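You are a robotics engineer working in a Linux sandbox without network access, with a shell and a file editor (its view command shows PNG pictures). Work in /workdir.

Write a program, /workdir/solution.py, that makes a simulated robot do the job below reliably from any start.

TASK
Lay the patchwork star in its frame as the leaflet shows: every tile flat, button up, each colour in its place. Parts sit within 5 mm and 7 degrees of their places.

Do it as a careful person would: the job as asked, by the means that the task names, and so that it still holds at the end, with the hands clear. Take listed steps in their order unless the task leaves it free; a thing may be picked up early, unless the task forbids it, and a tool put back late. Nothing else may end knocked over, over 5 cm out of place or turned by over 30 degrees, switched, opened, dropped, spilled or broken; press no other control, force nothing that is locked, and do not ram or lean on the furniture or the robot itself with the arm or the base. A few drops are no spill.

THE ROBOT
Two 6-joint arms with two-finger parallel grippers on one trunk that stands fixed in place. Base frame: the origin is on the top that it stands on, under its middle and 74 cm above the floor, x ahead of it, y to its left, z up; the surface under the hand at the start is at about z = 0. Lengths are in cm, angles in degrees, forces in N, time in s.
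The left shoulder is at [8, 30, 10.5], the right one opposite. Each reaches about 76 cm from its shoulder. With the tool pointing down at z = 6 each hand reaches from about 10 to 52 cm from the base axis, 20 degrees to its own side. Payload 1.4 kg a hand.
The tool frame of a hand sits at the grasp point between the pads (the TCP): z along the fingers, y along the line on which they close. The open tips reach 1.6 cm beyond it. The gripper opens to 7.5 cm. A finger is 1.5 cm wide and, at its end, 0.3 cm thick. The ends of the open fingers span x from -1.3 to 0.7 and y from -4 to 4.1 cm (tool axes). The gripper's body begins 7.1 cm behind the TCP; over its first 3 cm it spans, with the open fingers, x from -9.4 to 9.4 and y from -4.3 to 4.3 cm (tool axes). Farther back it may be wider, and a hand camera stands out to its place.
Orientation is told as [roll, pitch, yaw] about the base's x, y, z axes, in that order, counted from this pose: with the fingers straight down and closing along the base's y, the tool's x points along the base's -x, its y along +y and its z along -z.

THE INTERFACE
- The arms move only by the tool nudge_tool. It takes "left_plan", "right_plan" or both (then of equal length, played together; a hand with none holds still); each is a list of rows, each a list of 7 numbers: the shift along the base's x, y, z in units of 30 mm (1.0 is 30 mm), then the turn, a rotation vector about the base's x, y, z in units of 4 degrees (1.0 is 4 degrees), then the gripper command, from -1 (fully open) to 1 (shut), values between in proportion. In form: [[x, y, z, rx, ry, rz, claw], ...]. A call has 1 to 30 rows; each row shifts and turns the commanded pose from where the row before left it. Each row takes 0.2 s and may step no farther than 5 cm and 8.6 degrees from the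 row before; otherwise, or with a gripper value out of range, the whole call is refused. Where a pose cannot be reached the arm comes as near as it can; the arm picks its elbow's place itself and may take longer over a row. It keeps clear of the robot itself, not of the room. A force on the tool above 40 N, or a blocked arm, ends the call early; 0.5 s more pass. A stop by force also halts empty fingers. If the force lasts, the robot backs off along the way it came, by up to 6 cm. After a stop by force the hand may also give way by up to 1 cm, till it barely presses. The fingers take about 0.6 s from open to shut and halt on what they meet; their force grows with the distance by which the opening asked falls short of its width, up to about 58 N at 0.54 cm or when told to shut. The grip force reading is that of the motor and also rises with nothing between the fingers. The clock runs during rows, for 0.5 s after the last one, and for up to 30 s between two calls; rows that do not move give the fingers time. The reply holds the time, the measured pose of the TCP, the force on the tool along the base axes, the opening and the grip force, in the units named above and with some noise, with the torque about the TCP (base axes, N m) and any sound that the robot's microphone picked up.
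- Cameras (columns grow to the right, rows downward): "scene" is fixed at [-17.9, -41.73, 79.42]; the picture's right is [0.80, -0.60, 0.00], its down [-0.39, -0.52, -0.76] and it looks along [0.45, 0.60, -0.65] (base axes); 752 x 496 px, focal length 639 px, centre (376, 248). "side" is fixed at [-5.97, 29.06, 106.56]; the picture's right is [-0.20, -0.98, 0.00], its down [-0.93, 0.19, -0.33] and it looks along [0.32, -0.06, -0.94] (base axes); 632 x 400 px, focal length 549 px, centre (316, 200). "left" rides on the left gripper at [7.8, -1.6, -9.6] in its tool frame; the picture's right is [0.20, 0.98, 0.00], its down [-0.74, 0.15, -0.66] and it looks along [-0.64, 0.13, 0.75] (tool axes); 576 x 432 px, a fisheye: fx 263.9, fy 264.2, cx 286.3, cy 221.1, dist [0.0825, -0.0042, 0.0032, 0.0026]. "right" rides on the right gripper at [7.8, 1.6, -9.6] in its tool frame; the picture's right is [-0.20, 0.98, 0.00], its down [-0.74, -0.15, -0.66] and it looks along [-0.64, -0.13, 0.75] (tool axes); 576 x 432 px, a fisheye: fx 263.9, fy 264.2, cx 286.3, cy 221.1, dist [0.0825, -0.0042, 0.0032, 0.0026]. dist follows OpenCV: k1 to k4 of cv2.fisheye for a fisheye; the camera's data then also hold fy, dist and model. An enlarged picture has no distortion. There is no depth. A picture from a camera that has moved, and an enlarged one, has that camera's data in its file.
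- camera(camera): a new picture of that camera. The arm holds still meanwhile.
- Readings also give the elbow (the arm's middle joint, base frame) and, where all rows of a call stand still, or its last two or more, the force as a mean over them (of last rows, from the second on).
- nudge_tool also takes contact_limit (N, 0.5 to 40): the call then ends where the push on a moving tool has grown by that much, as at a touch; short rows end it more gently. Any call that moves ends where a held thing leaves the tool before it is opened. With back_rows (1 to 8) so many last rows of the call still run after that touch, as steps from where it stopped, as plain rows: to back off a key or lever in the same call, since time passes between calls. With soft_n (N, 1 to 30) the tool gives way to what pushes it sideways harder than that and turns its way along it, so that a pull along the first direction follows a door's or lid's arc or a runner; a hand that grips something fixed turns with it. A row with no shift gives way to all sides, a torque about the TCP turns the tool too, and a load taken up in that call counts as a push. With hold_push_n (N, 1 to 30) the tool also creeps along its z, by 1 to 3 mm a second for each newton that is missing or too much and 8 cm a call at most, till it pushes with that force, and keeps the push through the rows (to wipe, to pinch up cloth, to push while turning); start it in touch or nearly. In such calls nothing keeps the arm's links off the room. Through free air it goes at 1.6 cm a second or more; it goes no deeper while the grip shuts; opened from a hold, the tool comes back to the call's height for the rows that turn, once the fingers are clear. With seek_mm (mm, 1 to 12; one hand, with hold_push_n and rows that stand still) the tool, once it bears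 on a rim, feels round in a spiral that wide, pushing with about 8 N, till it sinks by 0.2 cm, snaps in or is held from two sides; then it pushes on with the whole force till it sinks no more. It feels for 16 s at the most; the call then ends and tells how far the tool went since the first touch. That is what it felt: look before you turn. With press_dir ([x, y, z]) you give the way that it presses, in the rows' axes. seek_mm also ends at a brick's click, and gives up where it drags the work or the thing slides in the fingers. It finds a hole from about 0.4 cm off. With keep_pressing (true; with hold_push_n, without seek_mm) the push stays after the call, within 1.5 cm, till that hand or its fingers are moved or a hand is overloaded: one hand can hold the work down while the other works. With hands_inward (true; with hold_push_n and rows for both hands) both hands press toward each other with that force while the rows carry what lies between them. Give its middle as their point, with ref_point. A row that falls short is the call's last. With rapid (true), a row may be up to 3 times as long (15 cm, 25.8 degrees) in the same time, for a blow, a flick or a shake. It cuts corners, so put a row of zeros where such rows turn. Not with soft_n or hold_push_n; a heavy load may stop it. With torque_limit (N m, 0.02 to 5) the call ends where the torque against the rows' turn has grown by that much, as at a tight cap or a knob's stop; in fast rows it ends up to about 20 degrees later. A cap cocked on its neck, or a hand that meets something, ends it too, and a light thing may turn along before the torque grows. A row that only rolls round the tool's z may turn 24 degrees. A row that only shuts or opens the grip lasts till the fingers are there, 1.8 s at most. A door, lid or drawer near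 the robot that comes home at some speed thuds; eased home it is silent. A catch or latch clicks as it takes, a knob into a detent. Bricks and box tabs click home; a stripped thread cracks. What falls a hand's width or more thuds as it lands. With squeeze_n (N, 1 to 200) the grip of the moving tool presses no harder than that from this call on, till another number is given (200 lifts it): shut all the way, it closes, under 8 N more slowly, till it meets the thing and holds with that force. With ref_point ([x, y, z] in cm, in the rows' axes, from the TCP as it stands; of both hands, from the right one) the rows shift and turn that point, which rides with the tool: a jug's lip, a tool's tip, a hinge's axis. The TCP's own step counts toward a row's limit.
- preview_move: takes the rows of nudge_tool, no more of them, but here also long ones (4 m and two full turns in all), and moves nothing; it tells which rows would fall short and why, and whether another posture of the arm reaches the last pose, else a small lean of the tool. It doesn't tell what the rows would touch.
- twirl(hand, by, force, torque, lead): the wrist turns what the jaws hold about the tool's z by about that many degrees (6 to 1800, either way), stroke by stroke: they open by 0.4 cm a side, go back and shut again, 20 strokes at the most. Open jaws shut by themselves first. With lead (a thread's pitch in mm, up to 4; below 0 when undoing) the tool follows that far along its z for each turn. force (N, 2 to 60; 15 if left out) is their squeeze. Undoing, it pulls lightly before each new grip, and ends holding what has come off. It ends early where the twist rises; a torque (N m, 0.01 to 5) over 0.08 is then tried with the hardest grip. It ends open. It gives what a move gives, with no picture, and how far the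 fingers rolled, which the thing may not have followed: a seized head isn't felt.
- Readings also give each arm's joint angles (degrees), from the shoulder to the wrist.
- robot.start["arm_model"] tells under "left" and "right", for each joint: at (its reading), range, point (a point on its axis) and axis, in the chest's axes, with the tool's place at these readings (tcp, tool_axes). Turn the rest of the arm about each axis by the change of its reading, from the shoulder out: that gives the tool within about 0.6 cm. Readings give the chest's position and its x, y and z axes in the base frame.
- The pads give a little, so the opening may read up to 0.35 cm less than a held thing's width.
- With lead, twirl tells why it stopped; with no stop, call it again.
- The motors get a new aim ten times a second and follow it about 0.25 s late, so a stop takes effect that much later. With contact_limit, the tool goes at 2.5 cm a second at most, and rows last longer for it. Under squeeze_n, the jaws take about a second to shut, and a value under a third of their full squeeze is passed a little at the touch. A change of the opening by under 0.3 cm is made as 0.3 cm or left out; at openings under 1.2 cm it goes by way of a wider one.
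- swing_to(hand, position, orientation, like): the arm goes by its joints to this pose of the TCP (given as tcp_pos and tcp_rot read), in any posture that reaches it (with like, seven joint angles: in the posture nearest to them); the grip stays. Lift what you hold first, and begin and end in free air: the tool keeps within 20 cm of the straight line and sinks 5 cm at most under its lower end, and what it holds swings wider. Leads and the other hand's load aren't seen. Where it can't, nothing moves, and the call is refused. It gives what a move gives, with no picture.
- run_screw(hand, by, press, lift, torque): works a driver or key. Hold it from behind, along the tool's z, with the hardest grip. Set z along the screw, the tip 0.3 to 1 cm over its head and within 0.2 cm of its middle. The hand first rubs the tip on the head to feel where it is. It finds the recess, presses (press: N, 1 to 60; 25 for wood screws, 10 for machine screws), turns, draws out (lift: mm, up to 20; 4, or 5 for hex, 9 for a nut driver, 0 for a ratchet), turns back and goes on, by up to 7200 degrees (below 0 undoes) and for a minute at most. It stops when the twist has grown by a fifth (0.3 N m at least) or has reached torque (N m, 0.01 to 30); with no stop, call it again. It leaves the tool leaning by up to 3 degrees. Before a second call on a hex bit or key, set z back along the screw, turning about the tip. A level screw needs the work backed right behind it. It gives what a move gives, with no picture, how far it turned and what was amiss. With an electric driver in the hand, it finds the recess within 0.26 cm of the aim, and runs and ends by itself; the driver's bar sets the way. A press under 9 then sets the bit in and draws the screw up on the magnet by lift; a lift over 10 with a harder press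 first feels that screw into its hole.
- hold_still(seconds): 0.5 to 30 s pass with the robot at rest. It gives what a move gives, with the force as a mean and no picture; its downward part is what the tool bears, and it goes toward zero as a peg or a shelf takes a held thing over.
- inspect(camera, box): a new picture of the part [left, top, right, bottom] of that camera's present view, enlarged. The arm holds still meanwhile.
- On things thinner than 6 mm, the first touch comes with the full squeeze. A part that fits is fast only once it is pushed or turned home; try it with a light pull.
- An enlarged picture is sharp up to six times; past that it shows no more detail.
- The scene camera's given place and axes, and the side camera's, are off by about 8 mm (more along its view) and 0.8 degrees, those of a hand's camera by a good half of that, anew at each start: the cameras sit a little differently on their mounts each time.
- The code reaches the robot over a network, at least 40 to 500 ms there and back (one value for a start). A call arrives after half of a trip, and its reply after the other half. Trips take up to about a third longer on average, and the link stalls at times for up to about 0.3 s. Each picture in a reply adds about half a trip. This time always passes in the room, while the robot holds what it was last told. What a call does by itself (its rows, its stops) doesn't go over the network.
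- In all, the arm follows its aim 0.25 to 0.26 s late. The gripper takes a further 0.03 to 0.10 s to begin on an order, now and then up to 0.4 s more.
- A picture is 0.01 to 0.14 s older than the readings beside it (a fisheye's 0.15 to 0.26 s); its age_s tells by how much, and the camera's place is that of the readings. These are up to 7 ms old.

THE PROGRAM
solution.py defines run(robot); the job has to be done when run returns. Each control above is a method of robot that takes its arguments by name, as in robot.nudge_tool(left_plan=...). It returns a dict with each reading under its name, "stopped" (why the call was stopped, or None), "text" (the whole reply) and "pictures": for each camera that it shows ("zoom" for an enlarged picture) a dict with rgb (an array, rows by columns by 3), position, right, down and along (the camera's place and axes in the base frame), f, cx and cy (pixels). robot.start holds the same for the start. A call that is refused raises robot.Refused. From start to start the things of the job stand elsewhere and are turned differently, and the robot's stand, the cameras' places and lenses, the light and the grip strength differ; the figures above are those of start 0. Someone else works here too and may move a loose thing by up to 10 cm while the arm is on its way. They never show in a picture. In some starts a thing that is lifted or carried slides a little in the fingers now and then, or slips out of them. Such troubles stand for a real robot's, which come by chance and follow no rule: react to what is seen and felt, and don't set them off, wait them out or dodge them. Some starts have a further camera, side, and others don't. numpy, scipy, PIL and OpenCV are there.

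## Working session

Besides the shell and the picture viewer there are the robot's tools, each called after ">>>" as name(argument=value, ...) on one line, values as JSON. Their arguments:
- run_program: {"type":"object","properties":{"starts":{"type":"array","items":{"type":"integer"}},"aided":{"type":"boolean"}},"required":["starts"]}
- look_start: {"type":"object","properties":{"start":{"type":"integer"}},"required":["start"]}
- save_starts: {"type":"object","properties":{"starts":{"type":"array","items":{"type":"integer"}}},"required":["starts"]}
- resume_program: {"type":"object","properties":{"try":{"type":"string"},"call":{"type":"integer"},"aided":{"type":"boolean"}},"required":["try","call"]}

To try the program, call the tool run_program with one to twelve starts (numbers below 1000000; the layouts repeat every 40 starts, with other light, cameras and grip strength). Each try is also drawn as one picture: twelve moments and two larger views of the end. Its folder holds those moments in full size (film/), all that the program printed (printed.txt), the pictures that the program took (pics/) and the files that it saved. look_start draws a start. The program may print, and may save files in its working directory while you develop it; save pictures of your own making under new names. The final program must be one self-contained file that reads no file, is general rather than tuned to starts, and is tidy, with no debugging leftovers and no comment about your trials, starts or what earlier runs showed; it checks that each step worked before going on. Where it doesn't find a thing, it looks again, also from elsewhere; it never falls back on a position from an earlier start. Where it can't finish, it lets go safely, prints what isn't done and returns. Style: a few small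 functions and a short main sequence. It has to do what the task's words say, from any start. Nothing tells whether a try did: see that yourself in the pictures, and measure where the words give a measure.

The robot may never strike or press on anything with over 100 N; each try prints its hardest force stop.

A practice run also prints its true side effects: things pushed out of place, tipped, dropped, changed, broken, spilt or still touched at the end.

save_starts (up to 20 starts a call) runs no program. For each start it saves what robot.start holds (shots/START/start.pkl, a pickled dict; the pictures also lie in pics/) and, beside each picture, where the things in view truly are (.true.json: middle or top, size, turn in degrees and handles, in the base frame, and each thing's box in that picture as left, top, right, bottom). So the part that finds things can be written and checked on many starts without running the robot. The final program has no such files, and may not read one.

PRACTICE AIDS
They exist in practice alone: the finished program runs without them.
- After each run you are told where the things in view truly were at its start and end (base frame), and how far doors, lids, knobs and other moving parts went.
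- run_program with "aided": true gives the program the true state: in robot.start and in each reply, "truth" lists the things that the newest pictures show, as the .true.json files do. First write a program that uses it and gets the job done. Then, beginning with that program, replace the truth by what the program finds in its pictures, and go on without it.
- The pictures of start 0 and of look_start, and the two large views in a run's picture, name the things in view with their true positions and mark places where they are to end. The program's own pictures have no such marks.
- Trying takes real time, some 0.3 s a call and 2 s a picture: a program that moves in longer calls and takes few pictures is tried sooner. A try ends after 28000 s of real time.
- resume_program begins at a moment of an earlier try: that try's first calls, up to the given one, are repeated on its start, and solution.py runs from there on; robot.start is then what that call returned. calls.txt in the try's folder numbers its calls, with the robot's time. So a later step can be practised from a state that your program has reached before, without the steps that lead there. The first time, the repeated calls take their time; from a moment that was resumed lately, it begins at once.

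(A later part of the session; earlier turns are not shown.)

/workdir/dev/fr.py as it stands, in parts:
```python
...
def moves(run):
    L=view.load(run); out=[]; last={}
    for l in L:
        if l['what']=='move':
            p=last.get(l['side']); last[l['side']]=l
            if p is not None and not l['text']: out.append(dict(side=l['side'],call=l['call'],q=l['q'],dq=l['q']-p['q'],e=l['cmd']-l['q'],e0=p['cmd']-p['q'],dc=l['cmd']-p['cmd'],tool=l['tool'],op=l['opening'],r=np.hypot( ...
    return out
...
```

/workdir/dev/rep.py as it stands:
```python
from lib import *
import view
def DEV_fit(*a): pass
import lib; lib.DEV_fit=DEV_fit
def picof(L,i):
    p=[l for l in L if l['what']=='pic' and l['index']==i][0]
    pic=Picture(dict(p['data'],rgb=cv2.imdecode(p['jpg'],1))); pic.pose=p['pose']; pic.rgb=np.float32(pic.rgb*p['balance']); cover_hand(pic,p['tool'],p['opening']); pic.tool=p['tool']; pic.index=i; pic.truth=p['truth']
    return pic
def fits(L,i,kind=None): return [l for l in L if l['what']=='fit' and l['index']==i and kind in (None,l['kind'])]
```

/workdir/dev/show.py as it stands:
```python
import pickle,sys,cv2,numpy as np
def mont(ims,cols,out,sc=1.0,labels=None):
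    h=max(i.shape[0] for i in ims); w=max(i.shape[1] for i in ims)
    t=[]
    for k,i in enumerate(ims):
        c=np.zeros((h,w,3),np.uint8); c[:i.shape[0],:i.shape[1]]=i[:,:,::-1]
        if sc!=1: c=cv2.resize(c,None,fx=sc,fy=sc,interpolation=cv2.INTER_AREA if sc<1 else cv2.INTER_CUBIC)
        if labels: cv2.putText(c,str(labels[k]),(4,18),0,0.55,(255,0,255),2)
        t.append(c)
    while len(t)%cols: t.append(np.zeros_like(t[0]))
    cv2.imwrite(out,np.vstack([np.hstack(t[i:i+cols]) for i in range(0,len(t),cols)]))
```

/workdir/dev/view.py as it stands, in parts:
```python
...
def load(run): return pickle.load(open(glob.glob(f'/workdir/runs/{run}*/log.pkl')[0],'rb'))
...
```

>>> run_program(starts=[0,6,8,1], aided=true)

```text
start 0: the program ran to its end; ended at 30 s after 133 calls; force stops 0; side effects: none; picture: runs/011_start0/film.png
truly, at the start (base frame, cm): patchwork frame middle [28.8, 23.3, 1.0], turned -177.0 degrees; pink centre tile middle [43.0, 50.0, 1.7], turned -87.0 degrees; red point tile middle [24.7, 3.6, 1.7], turned -177.0 degrees; red point tile middle [31.9, -11.6, 1.7], turned -94.0 degrees; red point tile middle [39.1, -4.0, 1.7], turned 2.0 degrees; red point tile middle [46.3, 3.6, 1.7], turned 88.0 degrees; blue point tile middle [24.7, -4.0, 1.7], turned -87.0 degrees; blue point tile middle [31.9, 3.6, 1.7], turned -4.0 degrees; blue point tile middle [39.1, -11.6, 1.7], turned 92.0 degrees; blue point tile middle [46.3, -4.0, 1.7], turned 178.0 degrees; white triangle tile middle [12.0, 56.2, 1.2], turned -19.0 degrees; white triangle tile middle [11.9, 41.4, 1.2], turned 179.0 degrees; white triangle tile middle [32.5, 56.0, 1.7], turned -88.0 degrees; white triangle tile middle [32.5, 44.0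, 1.7], turned -92.0 degrees; yellow corner tile middle [24.7, -11.6, 1.7], turned -87.0 degrees; yellow corner tile middle [31.9, -4.0, 1.7], turned -94.0 degrees
truly, at the end (base frame, cm): patchwork frame middle [28.8, 23.3, 1.0], turned -177.0 degrees; pink centre tile middle [43.0, 50.0, 1.7], turned -87.0 degrees; red point tile middle [24.7, 3.6, 1.7], turned -177.0 degrees; red point tile middle [31.9, -11.6, 1.7], turned -94.0 degrees; red point tile middle [39.1, -4.0, 1.7], turned 2.0 degrees; red point tile middle [46.3, 3.6, 1.7], turned 88.0 degrees; blue point tile middle [24.7, -4.0, 1.7], turned -87.0 degrees; blue point tile middle [31.9, 3.6, 1.7], turned -4.0 degrees; blue point tile middle [39.1, -11.6, 1.7], turned 92.0 degrees; blue point tile middle [46.3, -4.0, 1.7], turned 178.0 degrees; white triangle tile middle [12.0, 56.2, 1.2], turned -19.0 degrees; white triangle tile middle [11.9, 41.4, 1.2], turned 179.0 degrees; white triangle tile middle [32.5, 56.0, 1.7], turned -88.0 degrees; white triangle tile middle [32.5, 44.0, 1.7], turned -92.0 degrees; yellow corner tile middle [24.7, -11.6, 1.7], turned -87.0 degrees; yellow corner tile middle [31.9, -4.0, 1.7], turned -94.0 degrees
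132 89.35841202735901

start 6: the program crashed; ended at 10 s after 4 calls; force stops 0; side effects: none; picture: runs/011_start6/film.png
truly, at the start (base frame, cm): patchwork frame middle [24.9, -1.3, 1.0], turned -89.0 degrees; pink centre tile middle [38.0, 25.0, 1.7], turned -87.0 degrees; red point tile middle [19.7, -21.4, 1.7], turned -177.0 degrees; red point tile middle [26.9, -36.6, 1.7], turned -94.0 degrees; red point tile middle [34.1, -29.0, 1.7], turned 2.0 degrees; red point tile middle [41.3, -21.4, 1.7], turned 88.0 degrees; blue point tile middle [19.7, -29.0, 1.7], turned -87.0 degrees; blue point tile middle [26.9, -21.4, 1.7], turned -4.0 degrees; blue point tile middle [34.1, -36.6, 1.7], turned 92.0 degrees; blue point tile middle [41.3, -29.0, 1.7], turned 178.0 degrees; white triangle tile middle [20.0, 31.0, 1.7], turned -87.0 degrees; white triangle tile middle [4.3, 16.1, 1.2], turned 80.0 degrees; white triangle tile middle [27.5, 31.0, 1.7], turned -88.0 degrees; white triangle tile middle [24.0, 20.4, 1.7], turned -1.0 degrees; yellow corner tile middle [19.7, -36.6, 1.7], turned -87.0 degrees; yellow corner tile middle [26.9, -29.0, 1.7], turned -94.0 degrees
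truly, at the end (base frame, cm): patchwork frame middle [24.9, -1.3, 1.0], turned -89.0 degrees; pink centre tile middle [38.0, 25.0, 1.7], turned -87.0 degrees; red point tile middle [19.7, -21.4, 1.7], turned -177.0 degrees; red point tile middle [26.9, -36.6, 1.7], turned -94.0 degrees; red point tile middle [34.1, -29.0, 1.7], turned 2.0 degrees; red point tile middle [41.3, -21.4, 1.7], turned 88.0 degrees; blue point tile middle [19.7, -29.0, 1.7], turned -87.0 degrees; blue point tile middle [26.9, -21.4, 1.7], turned -4.0 degrees; blue point tile middle [34.1, -36.6, 1.7], turned 92.0 degrees; blue point tile middle [41.3, -29.0, 1.7], turned 178.0 degrees; white triangle tile middle [20.0, 31.0, 1.7], turned -87.0 degrees; white triangle tile middle [4.3, 16.1, 1.2], turned 80.0 degrees; white triangle tile middle [27.5, 31.0, 1.7], turned -88.0 degrees; white triangle tile middle [24.0, 20.4, 1.7], turned -1.0 degrees; yellow corner tile middle [19.7, -36.6, 1.7], turned -87.0 degrees; yellow corner tile middle [26.9, -29.0, 1.7], turned -94.0 degrees
Traceback (most recent call last):
  File "solution.py", line 990, in run
    arm.travel(arm.base @ turn('z', heading) @ flat(22, 0, 3.5, 0) @ DOWN)
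    ~~~~~~~~~~^^^^^^^^^^^^^^^^^^^^^^^^^^^^^^^^^^^^^^^^^^^^^^^^^^^^^^^^^^^^
  File "solution.py", line 540, in travel
    self.drive(path[1:] or [self.solve(tool)])
    ~~~~~~~~~~^^^^^^^^^^^^^^^^^^^^^^^^^^^^^^^^
  File "solution.py", line 517, in drive
    self.send(np.clip(aims, LOWEST + 0.2, HIGHEST - 0.2), pace)
    ~~~~~~~~~^^^^^^^^^^^^^^^^^^^^^^^^^^^^^^^^^^^^^^^^^^^^^^^^^^
  File "solution.py", line 496, in send
    raise Trouble(f"the {self.side} arm was held up ({reply['stopped']})")
<run_path>.Trouble: the left arm was held up (None)

start 8: the program ran to its end; ended at 30 s after 133 calls; force stops 0; side effects: none; picture: runs/011_start8/film.png
truly, at the start (base frame, cm): patchwork frame middle [29.9, 12.8, 1.0], turned -83.0 degrees; pink centre tile middle [43.0, 40.0, 1.7], turned -87.0 degrees; red point tile middle [24.7, -6.4, 1.7], turned -177.0 degrees; red point tile middle [31.9, -21.6, 1.7], turned -94.0 degrees; red point tile middle [39.8, -12.7, 1.7], turned -4.0 degrees; red point tile middle [46.3, -6.4, 1.7], turned 88.0 degrees; blue point tile middle [24.7, -14.0, 1.7], turned -87.0 degrees; blue point tile middle [31.9, -6.4, 1.7], turned -4.0 degrees; blue point tile middle [39.1, -21.6, 1.7], turned 92.0 degrees; blue point tile middle [46.3, -14.0, 1.7], turned 178.0 degrees; white triangle tile middle [12.5, 44.5, 1.2], turned 149.0 degrees; white triangle tile middle [25.0, 34.0, 1.7], turned -94.0 degrees; white triangle tile middle [29.7, 47.4, 1.7], turned -6.0 degrees; white triangle tile middle [32.2, 31.7, 1.7], turned 95.0 degrees; yellow corner tile middle [24.7, -21.6, 1.7], turned -87.0 degrees; yellow corner tile middle [31.9, -14.0, 1.7], turned -94.0 degrees
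truly, at the end (base frame, cm): patchwork frame middle [29.9, 12.8, 1.0], turned -83.0 degrees; pink centre tile middle [43.0, 40.0, 1.7], turned -87.0 degrees; red point tile middle [24.7, -6.4, 1.7], turned -177.0 degrees; red point tile middle [31.9, -21.6, 1.7], turned -94.0 degrees; red point tile middle [39.8, -12.7, 1.7], turned -4.0 degrees; red point tile middle [46.3, -6.4, 1.7], turned 88.0 degrees; blue point tile middle [24.7, -14.0, 1.7], turned -87.0 degrees; blue point tile middle [31.9, -6.4, 1.7], turned -4.0 degrees; blue point tile middle [39.1, -21.6, 1.7], turned 92.0 degrees; blue point tile middle [46.3, -14.0, 1.7], turned 178.0 degrees; white triangle tile middle [12.5, 44.5, 1.2], turned 149.0 degrees; white triangle tile middle [25.0, 34.0, 1.7], turned -94.0 degrees; white triangle tile middle [29.7, 47.4, 1.7], turned -6.0 degrees; white triangle tile middle [32.2, 31.7, 1.7], turned 95.0 degrees; yellow corner tile middle [24.7, -21.6, 1.7], turned -87.0 degrees; yellow corner tile middle [31.9, -14.0, 1.7], turned -94.0 degrees
132 83.46112108230591

start 1: the program ran to its end; ended at 14 s after 133 calls; force stops 0; side effects: none; picture: runs/011_start1/film.png
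truly, at the start (base frame, cm): patchwork frame middle [30.4, 3.5, 1.0], turned -91.0 degrees; pink centre tile middle [43.0, 30.0, 1.7], turned -87.0 degrees; red point tile middle [24.7, -16.4, 1.7], turned -177.0 degrees; red point tile middle [31.9, -31.6, 1.7], turned -94.0 degrees; red point tile middle [39.1, -24.0, 1.7], turned 2.0 degrees; red point tile middle [46.3, -16.4, 1.7], turned 88.0 degrees; blue point tile middle [24.7, -24.0, 1.7], turned -87.0 degrees; blue point tile middle [31.4, -15.8, 1.7], turned 114.0 degrees; blue point tile middle [39.1, -31.6, 1.7], turned 92.0 degrees; blue point tile middle [46.3, -24.0, 1.7], turned 178.0 degrees; white triangle tile middle [25.0, 36.0, 1.7], turned -87.0 degrees; white triangle tile middle [11.6, 16.7, 1.2], turned -165.0 degrees; white triangle tile middle [32.5, 36.0, 1.7], turned -88.0 degrees; white triangle tile middle [32.5, 24.0, 1.7], turned -92.0 degrees; yellow corner tile middle [24.7, -31.6, 1.7], turned -87.0 degrees; yellow corner tile middle [31.9, -24.0, 1.7], turned -94.0 degrees
truly, at the end (base frame, cm): patchwork frame middle [30.4, 3.5, 1.0], turned -91.0 degrees; pink centre tile middle [43.0, 30.0, 1.7], turned -87.0 degrees; red point tile middle [24.7, -16.4, 1.7], turned -177.0 degrees; red point tile middle [31.9, -31.6, 1.7], turned -94.0 degrees; red point tile middle [39.1, -24.0, 1.7], turned 2.0 degrees; red point tile middle [46.3, -16.4, 1.7], turned 88.0 degrees; blue point tile middle [24.7, -24.0, 1.7], turned -87.0 degrees; blue point tile middle [31.4, -15.8, 1.7], turned 114.0 degrees; blue point tile middle [39.1, -31.6, 1.7], turned 92.0 degrees; blue point tile middle [46.3, -24.0, 1.7], turned 178.0 degrees; white triangle tile middle [25.0, 36.0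, 1.7], turned -87.0 degrees; white triangle tile middle [11.6, 16.7, 1.2], turned -165.0 degrees; white triangle tile middle [32.5, 36.0, 1.7], turned -88.0 degrees; white triangle tile middle [32.5, 24.0, 1.7], turned -92.0 degrees; yellow corner tile middle [24.7, -31.6, 1.7], turned -87.0 degrees; yellow corner tile middle [31.9, -24.0, 1.7], turned -94.0 degrees
132 66.09052276611328
```

```bash
cd /workdir/dev; python - <<'EOF'
import pickle,numpy as np,collections,re
for st in (8,0,1):
    D=pickle.load(open(f'../runs/011_start{st}/exp.pkl','rb'))
    print(st,D[0]['side'],D[0]['heading'], collections.Counter(re.sub(r'.*?\(row \d+: ([^;]*);.*',r'\1',d['text'],flags=re.S)[:60] for d in D))
    for lean in (-40,-30,-20,-10,0,10):
        print('%4d'%lean,' | '.join(' '.join('%4.1f'%d['r'] for d in D if d['z']==z and d['lean']==lean) for z in (2.7,7.3)))
EOF
```

```text
8 left 0 Counter({"the arm would meet the robot's body": 125, 'every row is in reach': 4, 'joint 4 at its end (1 is at the shoulder)': 3})
 -40 12.0  9.5 10.0  9.5  9.0  8.5  7.0  6.5  8.0  9.5 12.5 | 12.5 11.0  9.5  8.5 20.5 20.5 20.5  8.5  9.5 11.0 12.5
 -30 12.5 11.0 10.0 11.0 10.5 10.0  8.0  6.5  8.0 11.0 13.0 | 12.5 11.5 10.0  9.0  9.0  8.5  6.5  8.5 10.0 11.5 12.5
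 -20 12.5 12.0 10.0 12.0 12.5 12.0  9.0  6.5  9.5 12.0 13.0 | 12.5 11.5 10.5  9.5 10.0  9.5  7.0  8.5 10.5 11.5 12.5
 -10 13.0 12.5 11.0 13.0 14.5 14.0 10.5  8.0 10.5 12.5 13.5 | 12.5 12.0 11.0  9.5 11.0 11.0  7.0  9.0 11.0 12.0 12.5
   0 13.5 13.0 12.0 13.5 16.0 16.0 11.5  9.5 12.0 13.0 13.5 | 12.5 12.0 11.5 11.0 13.0 13.0  7.5  9.5 11.5 12.5 12.5
  10 13.5 13.0 13.0 14.0 18.0 18.5 14.0 11.0 13.0 13.5 13.5 | 12.5 12.5 12.0 11.5 16.0 16.0  8.0 10.0 12.0 12.5 12.5
0 left 60 Counter({"the arm would meet the robot's body": 129, 'joint 4 at its end (1 is at the shoulder)': 3})
 -40 13.5 12.5 10.0  9.5  9.0 10.5 12.0 13.0 14.0 15.5 17.5 | 13.5 12.5  9.5  8.5 20.5 20.5 20.5 13.0 13.5 13.0 12.5
 -30 14.0 12.5 10.0 10.5 10.5 10.5 12.0 13.0 14.0 15.0 17.0 | 13.5 12.0 10.0  9.0  9.5 10.5 12.0 13.0 13.5 13.0 12.5
 -20 14.5 12.5 10.0 12.0 12.5 12.0 12.0 13.5 14.5 15.0 16.5 | 13.5 12.0 10.5  9.5 10.0 10.5 12.0 13.0 13.5 13.5 12.5
 -10 14.5 12.5 11.0 13.0 14.5 14.0 12.0 13.5 14.5 15.0 16.5 | 13.5 12.5 11.0  9.5 11.0 11.0 12.0 13.0 13.5 13.5 12.5
   0 14.5 13.5 12.0 13.5 16.0 16.0 12.5 14.0 15.0 15.0 16.0 | 13.5 12.5 11.5 11.0 13.0 13.0 12.0 13.0 13.5 13.5 12.5
  10 15.0 14.0 12.5 14.0 18.0 18.5 14.0 14.5 15.0 15.0 15.5 | 13.5 12.5 12.0 11.5 16.0 16.0 12.0 13.0 13.5 13.5 12.5
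1 right 0 Counter({"the arm would meet the robot's body": 125, 'every row is in reach': 4, 'joint 4 at its end (1 is at the shoulder)': 3})
 -40 12.5  9.5  8.0  6.5  7.0  8.5  9.0  9.5 10.0 10.0 12.5 | 12.5 11.0  9.5  8.5 20.5 20.5 20.5  8.5  9.5 11.0 12.5
 -30 12.5 11.0  8.0  6.5  8.5 10.0 10.5 11.0 10.0 11.0 12.5 | 12.5 11.5 10.0  8.5  6.5  8.5  9.0  9.0 10.0 11.5 12.5
 -20 13.0 12.0  9.5  6.5  9.0 12.0 12.5 12.0 10.0 12.0 12.5 | 12.5 11.5 10.5  8.5  7.0 10.0 10.0  9.5 10.5 11.5 12.5
 -10 13.0 12.5 10.5  8.0 10.5 14.0 14.5 13.5 11.0 12.5 13.0 | 12.5 12.0 11.0  9.0  7.0 11.0 11.0  9.5 11.0 12.0 12.5
   0 13.5 13.0 12.0  9.5 12.0 16.0 16.0 13.5 12.0 13.0 13.5 | 12.5 12.5 11.5  9.5  7.5 13.0 13.5 11.0 11.5 12.0 12.5
  10 13.5 13.5 13.0 11.0 14.0 18.5 18.0 14.5 13.0 13.0 13.5 | 12.5 12.5 12.0 10.0  8.0 16.0 16.0 11.5 12.5 12.5 12.5
```

```bash
cd /workdir/dev; cat > fr2.py <<'EOF'
from fr import *
np.set_printoptions(suppress=True, linewidth=220, precision=2)
for run,side in [(r,s) for r in sys.argv[1:] for s in ('left','right')]:
    M=[m for m in moves(run) if m['side']==side and m['tool'][2,3]>4.2 and (run!='009_start0' or m['call']<218)]
    if len(M)<20: continue
    print(run,side,len(M))
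    for j in range(6):
      line=f' q{j}'
      for s in (1,-1):
        S=[m for m in M if s*m['dq'][j]>.4 and s*(m['e'][j])>-.2 and s*m['dc'][j]>0]
        if len(S)<8: continue
        q=np.array([m['q'] for m in S]); e=np.array([m['e'][j] for m in S]); dq=np.array([abs(m['dq'][j]) for m in S])
        rw=26.4*np.sin(np.radians(q[:,1]))+25.22*np.sin(np.radians(q[:,1]+q[:,2]))
        A=np.c_[np.ones(len(e)),(rw-28)/10,dq>3]
        x=np.linalg.lstsq(A,e,rcond=None)[0]; res=e-A@x
        line+=f'   {s:+d} n{len(e):3d} {x} sd {res.std():.2f} mad {np.median(abs(res))*1.48:.2f}'
      print(line)
EOF
python fr2.py 009_start6 009_start0 008
```

```text
009_start6 left 60
 q0   +1 n 14 [ 0.49 -0.04 -0.41] sd 0.06 mad 0.06   -1 n 21 [-0.55  0.13  0.37] sd 0.12 mad 0.17
 q1   +1 n 19 [1.   0.48 0.13] sd 0.19 mad 0.17   -1 n 14 [-1.29 -0.5  -0.01] sd 0.10 mad 0.10
 q2   +1 n 26 [ 0.53 -0.13 -0.09] sd 0.19 mad 0.17   -1 n 22 [-1.05 -0.24 -0.3 ] sd 0.47 mad 0.46
 q3   +1 n 18 [ 1.63 -0.01 -0.31] sd 0.31 mad 0.24   -1 n 26 [-1.15  0.14  0.22] sd 0.15 mad 0.17
 q4   +1 n  9 [2.75 3.81 0.  ] sd 0.11 mad 0.16
 q5   +1 n 11 [0.38 0.14 0.25] sd 0.12 mad 0.12
009_start6 right 114
 q0   +1 n 11 [0.36 6.9  0.36] sd 9.69 mad 8.69   -1 n 18 [-0.73  0.34 -1.51] sd 3.35 mad 2.59
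 q1   +1 n 25 [0.16 1.06 3.24] sd 4.46 mad 2.31   -1 n 22 [-1.48 -0.44 -1.32] sd 2.82 mad 1.72
 q2   +1 n 37 [ 1.71 -0.21  0.76] sd 2.15 mad 1.03   -1 n 29 [ 0.09 -0.63 -2.65] sd 7.23 mad 3.40
 q3   +1 n 37 [0.07 0.2  1.42] sd 2.55 mad 1.10   -1 n 37 [-1.32 -0.11  0.19] sd 0.30 mad 0.30
 q4   +1 n  9 [0.93 0.02 0.  ] sd 0.40 mad 0.25
 q5   +1 n 14 [0.65 0.87 9.59] sd 7.25 mad 2.28   -1 n 10 [-4.49  2.43  1.66] sd 2.41 mad 0.56
009_start0 left 53
 q0   +1 n 13 [ 0.42 -0.12 -0.03] sd 0.20 mad 0.20   -1 n 11 [-0.26  0.02 -0.02] sd 0.26 mad 0.18
 q1   +1 n 25 [ 0.8   0.3  -0.03] sd 0.24 mad 0.17   -1 n 18 [-1.65 -0.4   0.11] sd 0.22 mad 0.20
 q2   +1 n 25 [ 0.9  -0.01  0.13] sd 0.22 mad 0.23   -1 n 15 [-0.24  0.02 -0.49] sd 0.34 mad 0.19
 q3   +1 n 16 [ 0.69  0.02 -0.07] sd 0.32 mad 0.26   -1 n 20 [-0.96  0.04 -0.14] sd 0.21 mad 0.14
 q4   +1 n  9 [ 0.73 -0.25  0.  ] sd 0.35 mad 0.44
 q5   +1 n 15 [0.51 0.02 0.  ] sd 0.28 mad 0.14   -1 n  9 [-0.71  0.24 -0.23] sd 0.29 mad 0.45
008 right 84
 q0   +1 n 18 [ 0.58 -0.04 -0.29] sd 0.18 mad 0.23   -1 n 17 [-0.29  0.14 -0.07] sd 0.23 mad 0.24
 q1   +1 n 25 [ 0.88  0.34 -0.04] sd 0.18 mad 0.19   -1 n 28 [-1.5  -0.43  0.03] sd 0.18 mad 0.16
 q2   +1 n 31 [ 1.32 -0.07 -0.22] sd 0.17 mad 0.20   -1 n 35 [-0.85 -0.02  0.01] sd 0.26 mad 0.22
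 q3   +1 n 32 [0.62 0.13 0.  ] sd 0.15 mad 0.17   -1 n 26 [-1.28  0.07  0.17] sd 0.15 mad 0.14
 q4   -1 n 11 [-0.62 -0.46 -0.59] sd 0.34 mad 0.51
 q5   +1 n 12 [ 0.82 -0.12  0.14] sd 0.21 mad 0.22   -1 n 16 [-0.76 -0.1   0.21] sd 0.20 mad 0.18
```

```bash
cd /workdir/dev; cat view.py; cat rep.py; grep -E "hover|pregrasp|held|still|seat|TROUBLE" ../runs/009_start6/log.txt | cut -c1-110 | head -120
```

```text
import sys,glob,pickle,cv2,numpy as np
from show import mont
def load(run): return pickle.load(open(glob.glob(f'/workdir/runs/{run}*/log.pkl')[0],'rb'))
def draw(L,i,best=True):
    p=[l for l in L if l['what']=='pic' and l['index']==i][0]; im=cv2.imdecode(p['jpg'],1); lab=f"{i}{p['side'][0]}"
    F=[l for l in L if l['what']=='fit' and l['index']==i]
    keep=[f for f in F if f['score']>0.55]+[f for k,f in enumerate(F) if f['score']<=0.55 and f['kind'] not in [g['kind'] for g in F[:k]] and len(F)<16]
    for f in keep:
        for q,s,g in zip(f['uv'],f['shown'],f['good']):
            if abs(q).max()<3000: cv2.circle(im,tuple(np.int32(q*16)),14,(0,255,0) if g else (255,0,0) if s else (0,0,255),-1,cv2.LINE_AA,4)
        lab+=' %s%.2f'%(f['kind'][0],f['score'])
    return im,lab[:56]
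if __name__=='__main__':
    L=load(sys.argv[1]); idx=[j for a in sys.argv[2].split(',') for j in (range(int(a.split('-')[0]),int(a.split('-')[-1])+1))]
    R=[draw(L,i) for i in idx]; cols=int(sys.argv[3]) if len(sys.argv)>3 else 3
    mont([r[0] for r in R],cols,'/workdir/out/a.png',float(sys.argv[4]) if len(sys.argv)>4 else 1,[r[1] for r in R])
from lib import *
import view
def DEV_fit(*a): pass
import lib; lib.DEV_fit=DEV_fit
def picof(L,i):
    p=[l for l in L if l['what']=='pic' and l['index']==i][0]
    pic=Picture(dict(p['data'],rgb=cv2.imdecode(p['jpg'],1))); pic.pose=p['pose']; pic.rgb=np.float32(pic.rgb*p['balance']); cover_hand(pic,p['tool'],p['opening']); pic.tool=p['tool']; pic.index=i; pic.truth=p['truth']
    return pic
def fits(L,i,kind=None): return [l for l in L if l['what']=='fit' and l['index']==i and kind in (None,l['kind'])]
[22 p7 t59] hover [ 41.5  -36.77   0.34  -1.33  -0.04  -2.4 ] 0.79 bias 0.01
[24 p8 t62] pregrasp [ 41.47 -36.69   0.28  -1.05  -0.82  -2.04] 0.72 bias -0.01
[30 p9 t76] held [ 0.25  0.01 -2.6  -0.91  0.5  15.36] 0.62
[31 p10 t76] still 0.65
[32 p11 t76] held [ 0.13  0.04 -2.48 -1.09  1.16 14.66] 0.70
[35 p12 t81] still 0.72
[43 p13 t94] held [ 0.22 -0.   -2.59 -0.23  0.28 14.91] 0.70
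[44 p14 t94] still 0.80
[44 p14 t94] seat ('yellow', 1) [ 0.05 -0.14  0.02  0.76 -1.02 -0.08]
[51 p16 t106] hover [ 34.32 -21.32   0.39  -0.14  -0.18 -88.2 ] 0.95 bias 0.01
[53 p17 t108] pregrasp [ 34.21 -21.2    0.36   0.22  -0.6  -88.04] 0.66 bias -0.00
[59 p18 t120] held [   0.38   -0.01   -2.63   -0.07   -0.23 -119.78] 0.74
[60 p19 t120] still 0.76
[63 p20 t124] still 0.80
[71 p21 t137] held [   0.39   -0.     -2.64    0.04    0.16 -119.8 ] 0.74
[72 p22 t137] still 0.78
[72 p22 t137] seat ('yellow', 3) [ 0.    0.03 -0.01 -0.77  0.26  0.08]
[79 p24 t148] hover [ 27.11 -29.17   0.36  -0.84   0.87  85.37] 1.00 bias 0.00
[81 p25 t151] pregrasp [ 27.04 -29.26   0.27  -1.21  -0.01  85.56] 0.58 bias -0.01
[87 p26 t165] held [  0.19   0.05  -2.5   -0.01   1.64 104.27] 0.58
[88 p27 t165] still 0.72
[91 p28 t169] still 0.76
[98 p29 t179] held [  0.28   0.02  -2.6    0.62   2.18 104.56] 0.68
[99 p30 t179] still 0.66
[100 p31 t179] held [  0.27   0.03  -2.59   0.55   2.22 104.58] 0.62
[100 p31 t179] seat ('yellow', 2) [-0.22 -0.02  0.15  0.15 -0.29 -0.02]
[109 p33 t195] hover [  19.57  -37.21    0.38   -1.37    0.66 -177.61] 0.84 bias 0.01
[112 p34 t199] pregrasp [  19.51  -37.05    0.36   -0.68   -1.9  -177.4 ] 0.68 bias -0.00
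[119 p35 t218] held [  0.35   0.02  -2.68   0.49   0.06 -89.76] 0.68
[120 p36 t218] still 0.79
[124 p37 t224] still 0.79
[133 p38 t238] held [  0.35   0.02  -2.68   0.32  -0.11 -89.71] 0.72
[134 p39 t238] still 0.64
[135 p40 t238] held [  0.35   0.02  -2.68   0.35  -0.1  -89.75] 0.72
[135 p40 t238] seat ('yellow', 0) [ 0.24  0.44  0.65  0.81 -0.49  0.42]
[138 p41 t243] held [  0.35   0.02  -2.68   0.45  -0.09 -89.76] 0.72
[139 p42 t243] still 0.74
[141 p43 t246] still 0.64
[142 p44 t246] held [  0.35   0.02  -2.68   0.4   -0.11 -89.74] 0.72
[151 p45 t260] held [  0.34   0.01  -2.68  -0.02  -0.07 -89.69] 0.72
[152 p46 t260] still 0.69
[153 p47 t260] held [  0.34   0.01  -2.68  -0.01  -0.01 -89.7 ] 0.72
[153 p47 t260] seat ('yellow', 0) [ 0.38  0.56  0.72  0.63 -1.05  0.12]
[156 p48 t266] held [  0.33   0.02  -2.68   0.01   0.11 -89.69] 0.72
[157 p49 t266] still 0.88
[160 p50 t270] still 0.79
[169 p51 t284] held [  0.31   0.01  -2.67  -0.7    0.57 -89.37] 0.72
[170 p52 t284] still 0.78
[170 p52 t284] seat ('yellow', 0) [ 0.38  0.37  0.65  0.27 -0.56  0.15]
[173 p53 t289] held [  0.3    0.01  -2.68  -0.89   0.85 -89.25] 0.72
[174 p54 t289] still 0.90
[177 p55 t293] still 0.88
[186 p56 t307] held [  0.32   0.01  -2.68  -0.31   0.29 -89.3 ] 0.72
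[187 p57 t307] still 0.73
[187 p57 t307] seat ('yellow', 0) [ 0.19  0.4   0.58  1.36 -0.18  0.24]
[188 p57 t310] TROUBLE the yellow tile does not go into its place
[204 p58 t340] hover [  19.49  -37.04    0.4    -1.42    0.81 -177.65] 0.73 bias 0.01
[206 p59 t342] pregrasp [  19.5   -36.96    0.39   -0.82   -1.93 -177.51] 0.68 bias -0.00
[213 p60 t361] held [  0.31   0.02  -2.8    0.81  -0.19 -89.9 ] 0.74
[214 p61 t361] still 0.75
[218 p62 t367] still 0.75
[227 p63 t381] held [  0.33   0.02  -2.81   0.88  -0.71 -90.05] 0.74
[228 p64 t381] still 0.67
[229 p65 t381] held [  0.34   0.02  -2.81   0.86  -0.73 -90.06] 0.74
[229 p65 t381] seat ('yellow', 0) [ 0.03  0.08  0.18  0.22 -0.18 -0.17]
[238 p67 t400] hover [27.12 31.28  0.09  2.49  0.14 94.81] 1.00 bias -0.01
[241 p68 t404] pregrasp [27.16 31.23  0.18  2.68 -0.14 94.63] 0.69 bias 0.02
[246 p69 t416] held [ 0.24  0.04 -2.69  0.03 -0.35 60.25] 0.76
[247 p70 t416] still 0.89
[250 p71 t421] still 0.85
[259 p72 t436] held [ 0.26  0.06 -2.63 -0.51  1.11 59.96] 0.69
[260 p73 t436] still 0.73
[260 p73 t436] seat ('white', 0) [-0.08 -0.08 -0.09  0.36  1.85 -0.19]
[267 p75 t446] hover [  24.17   20.62    0.29   -0.77    2.59 -178.27] 1.00 bias -0.00
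[270 p76 t450] pregrasp [  24.08   20.39    0.36   -0.83    2.67 -178.63] 0.70 bias 0.02
[275 p77 t462] held [   0.22    0.04   -2.69    0.19    0.14 -119.7 ] 0.66
[276 p78 t462] still 0.86
[279 p79 t466] still 0.97
[289 p80 t482] held [   0.23    0.05   -2.71    0.13    0.14 -119.55] 0.71
[290 p81 t482] still 0.94
[290 p81 t482] seat ('white', 2) [-0.19  0.06  0.02  0.28 -0.18  0.02]
[297 p83 t496] hover [19.33 31.54  0.36  2.3  -0.2  95.89] 1.00 bias 0.01
[300 p84 t500] pregrasp [19.5  31.48  0.35  2.5  -0.49 95.92] 0.55 bias 0.01
[306 p85 t515] held [  0.22   0.05  -2.75   0.32  -0.32 164.82] 0.68
[307 p86 t515] still 0.61
[308 p87 t515] held [  0.22   0.05  -2.76   0.78  -0.27 164.85] 0.71
[311 p88 t520] still 0.79
[319 p89 t533] held [  0.27   0.03  -2.81   1.2    0.36 164.95] 0.67
[320 p90 t533] still 0.82
[320 p90 t533] seat ('white', 1) [-0.18 -0.34 -0.02  0.76 -0.65  0.61]
[356 p91 t548] TROUBLE a white tile is out of reach
[398 p94 t598] TROUBLE a white tile is out of reach
[440 p97 t646] TROUBLE a white tile is out of reach
[482 p100 t694] TROUBLE a white tile is out of reach
[524 p103 t743] TROUBLE a white tile is out of reach
```

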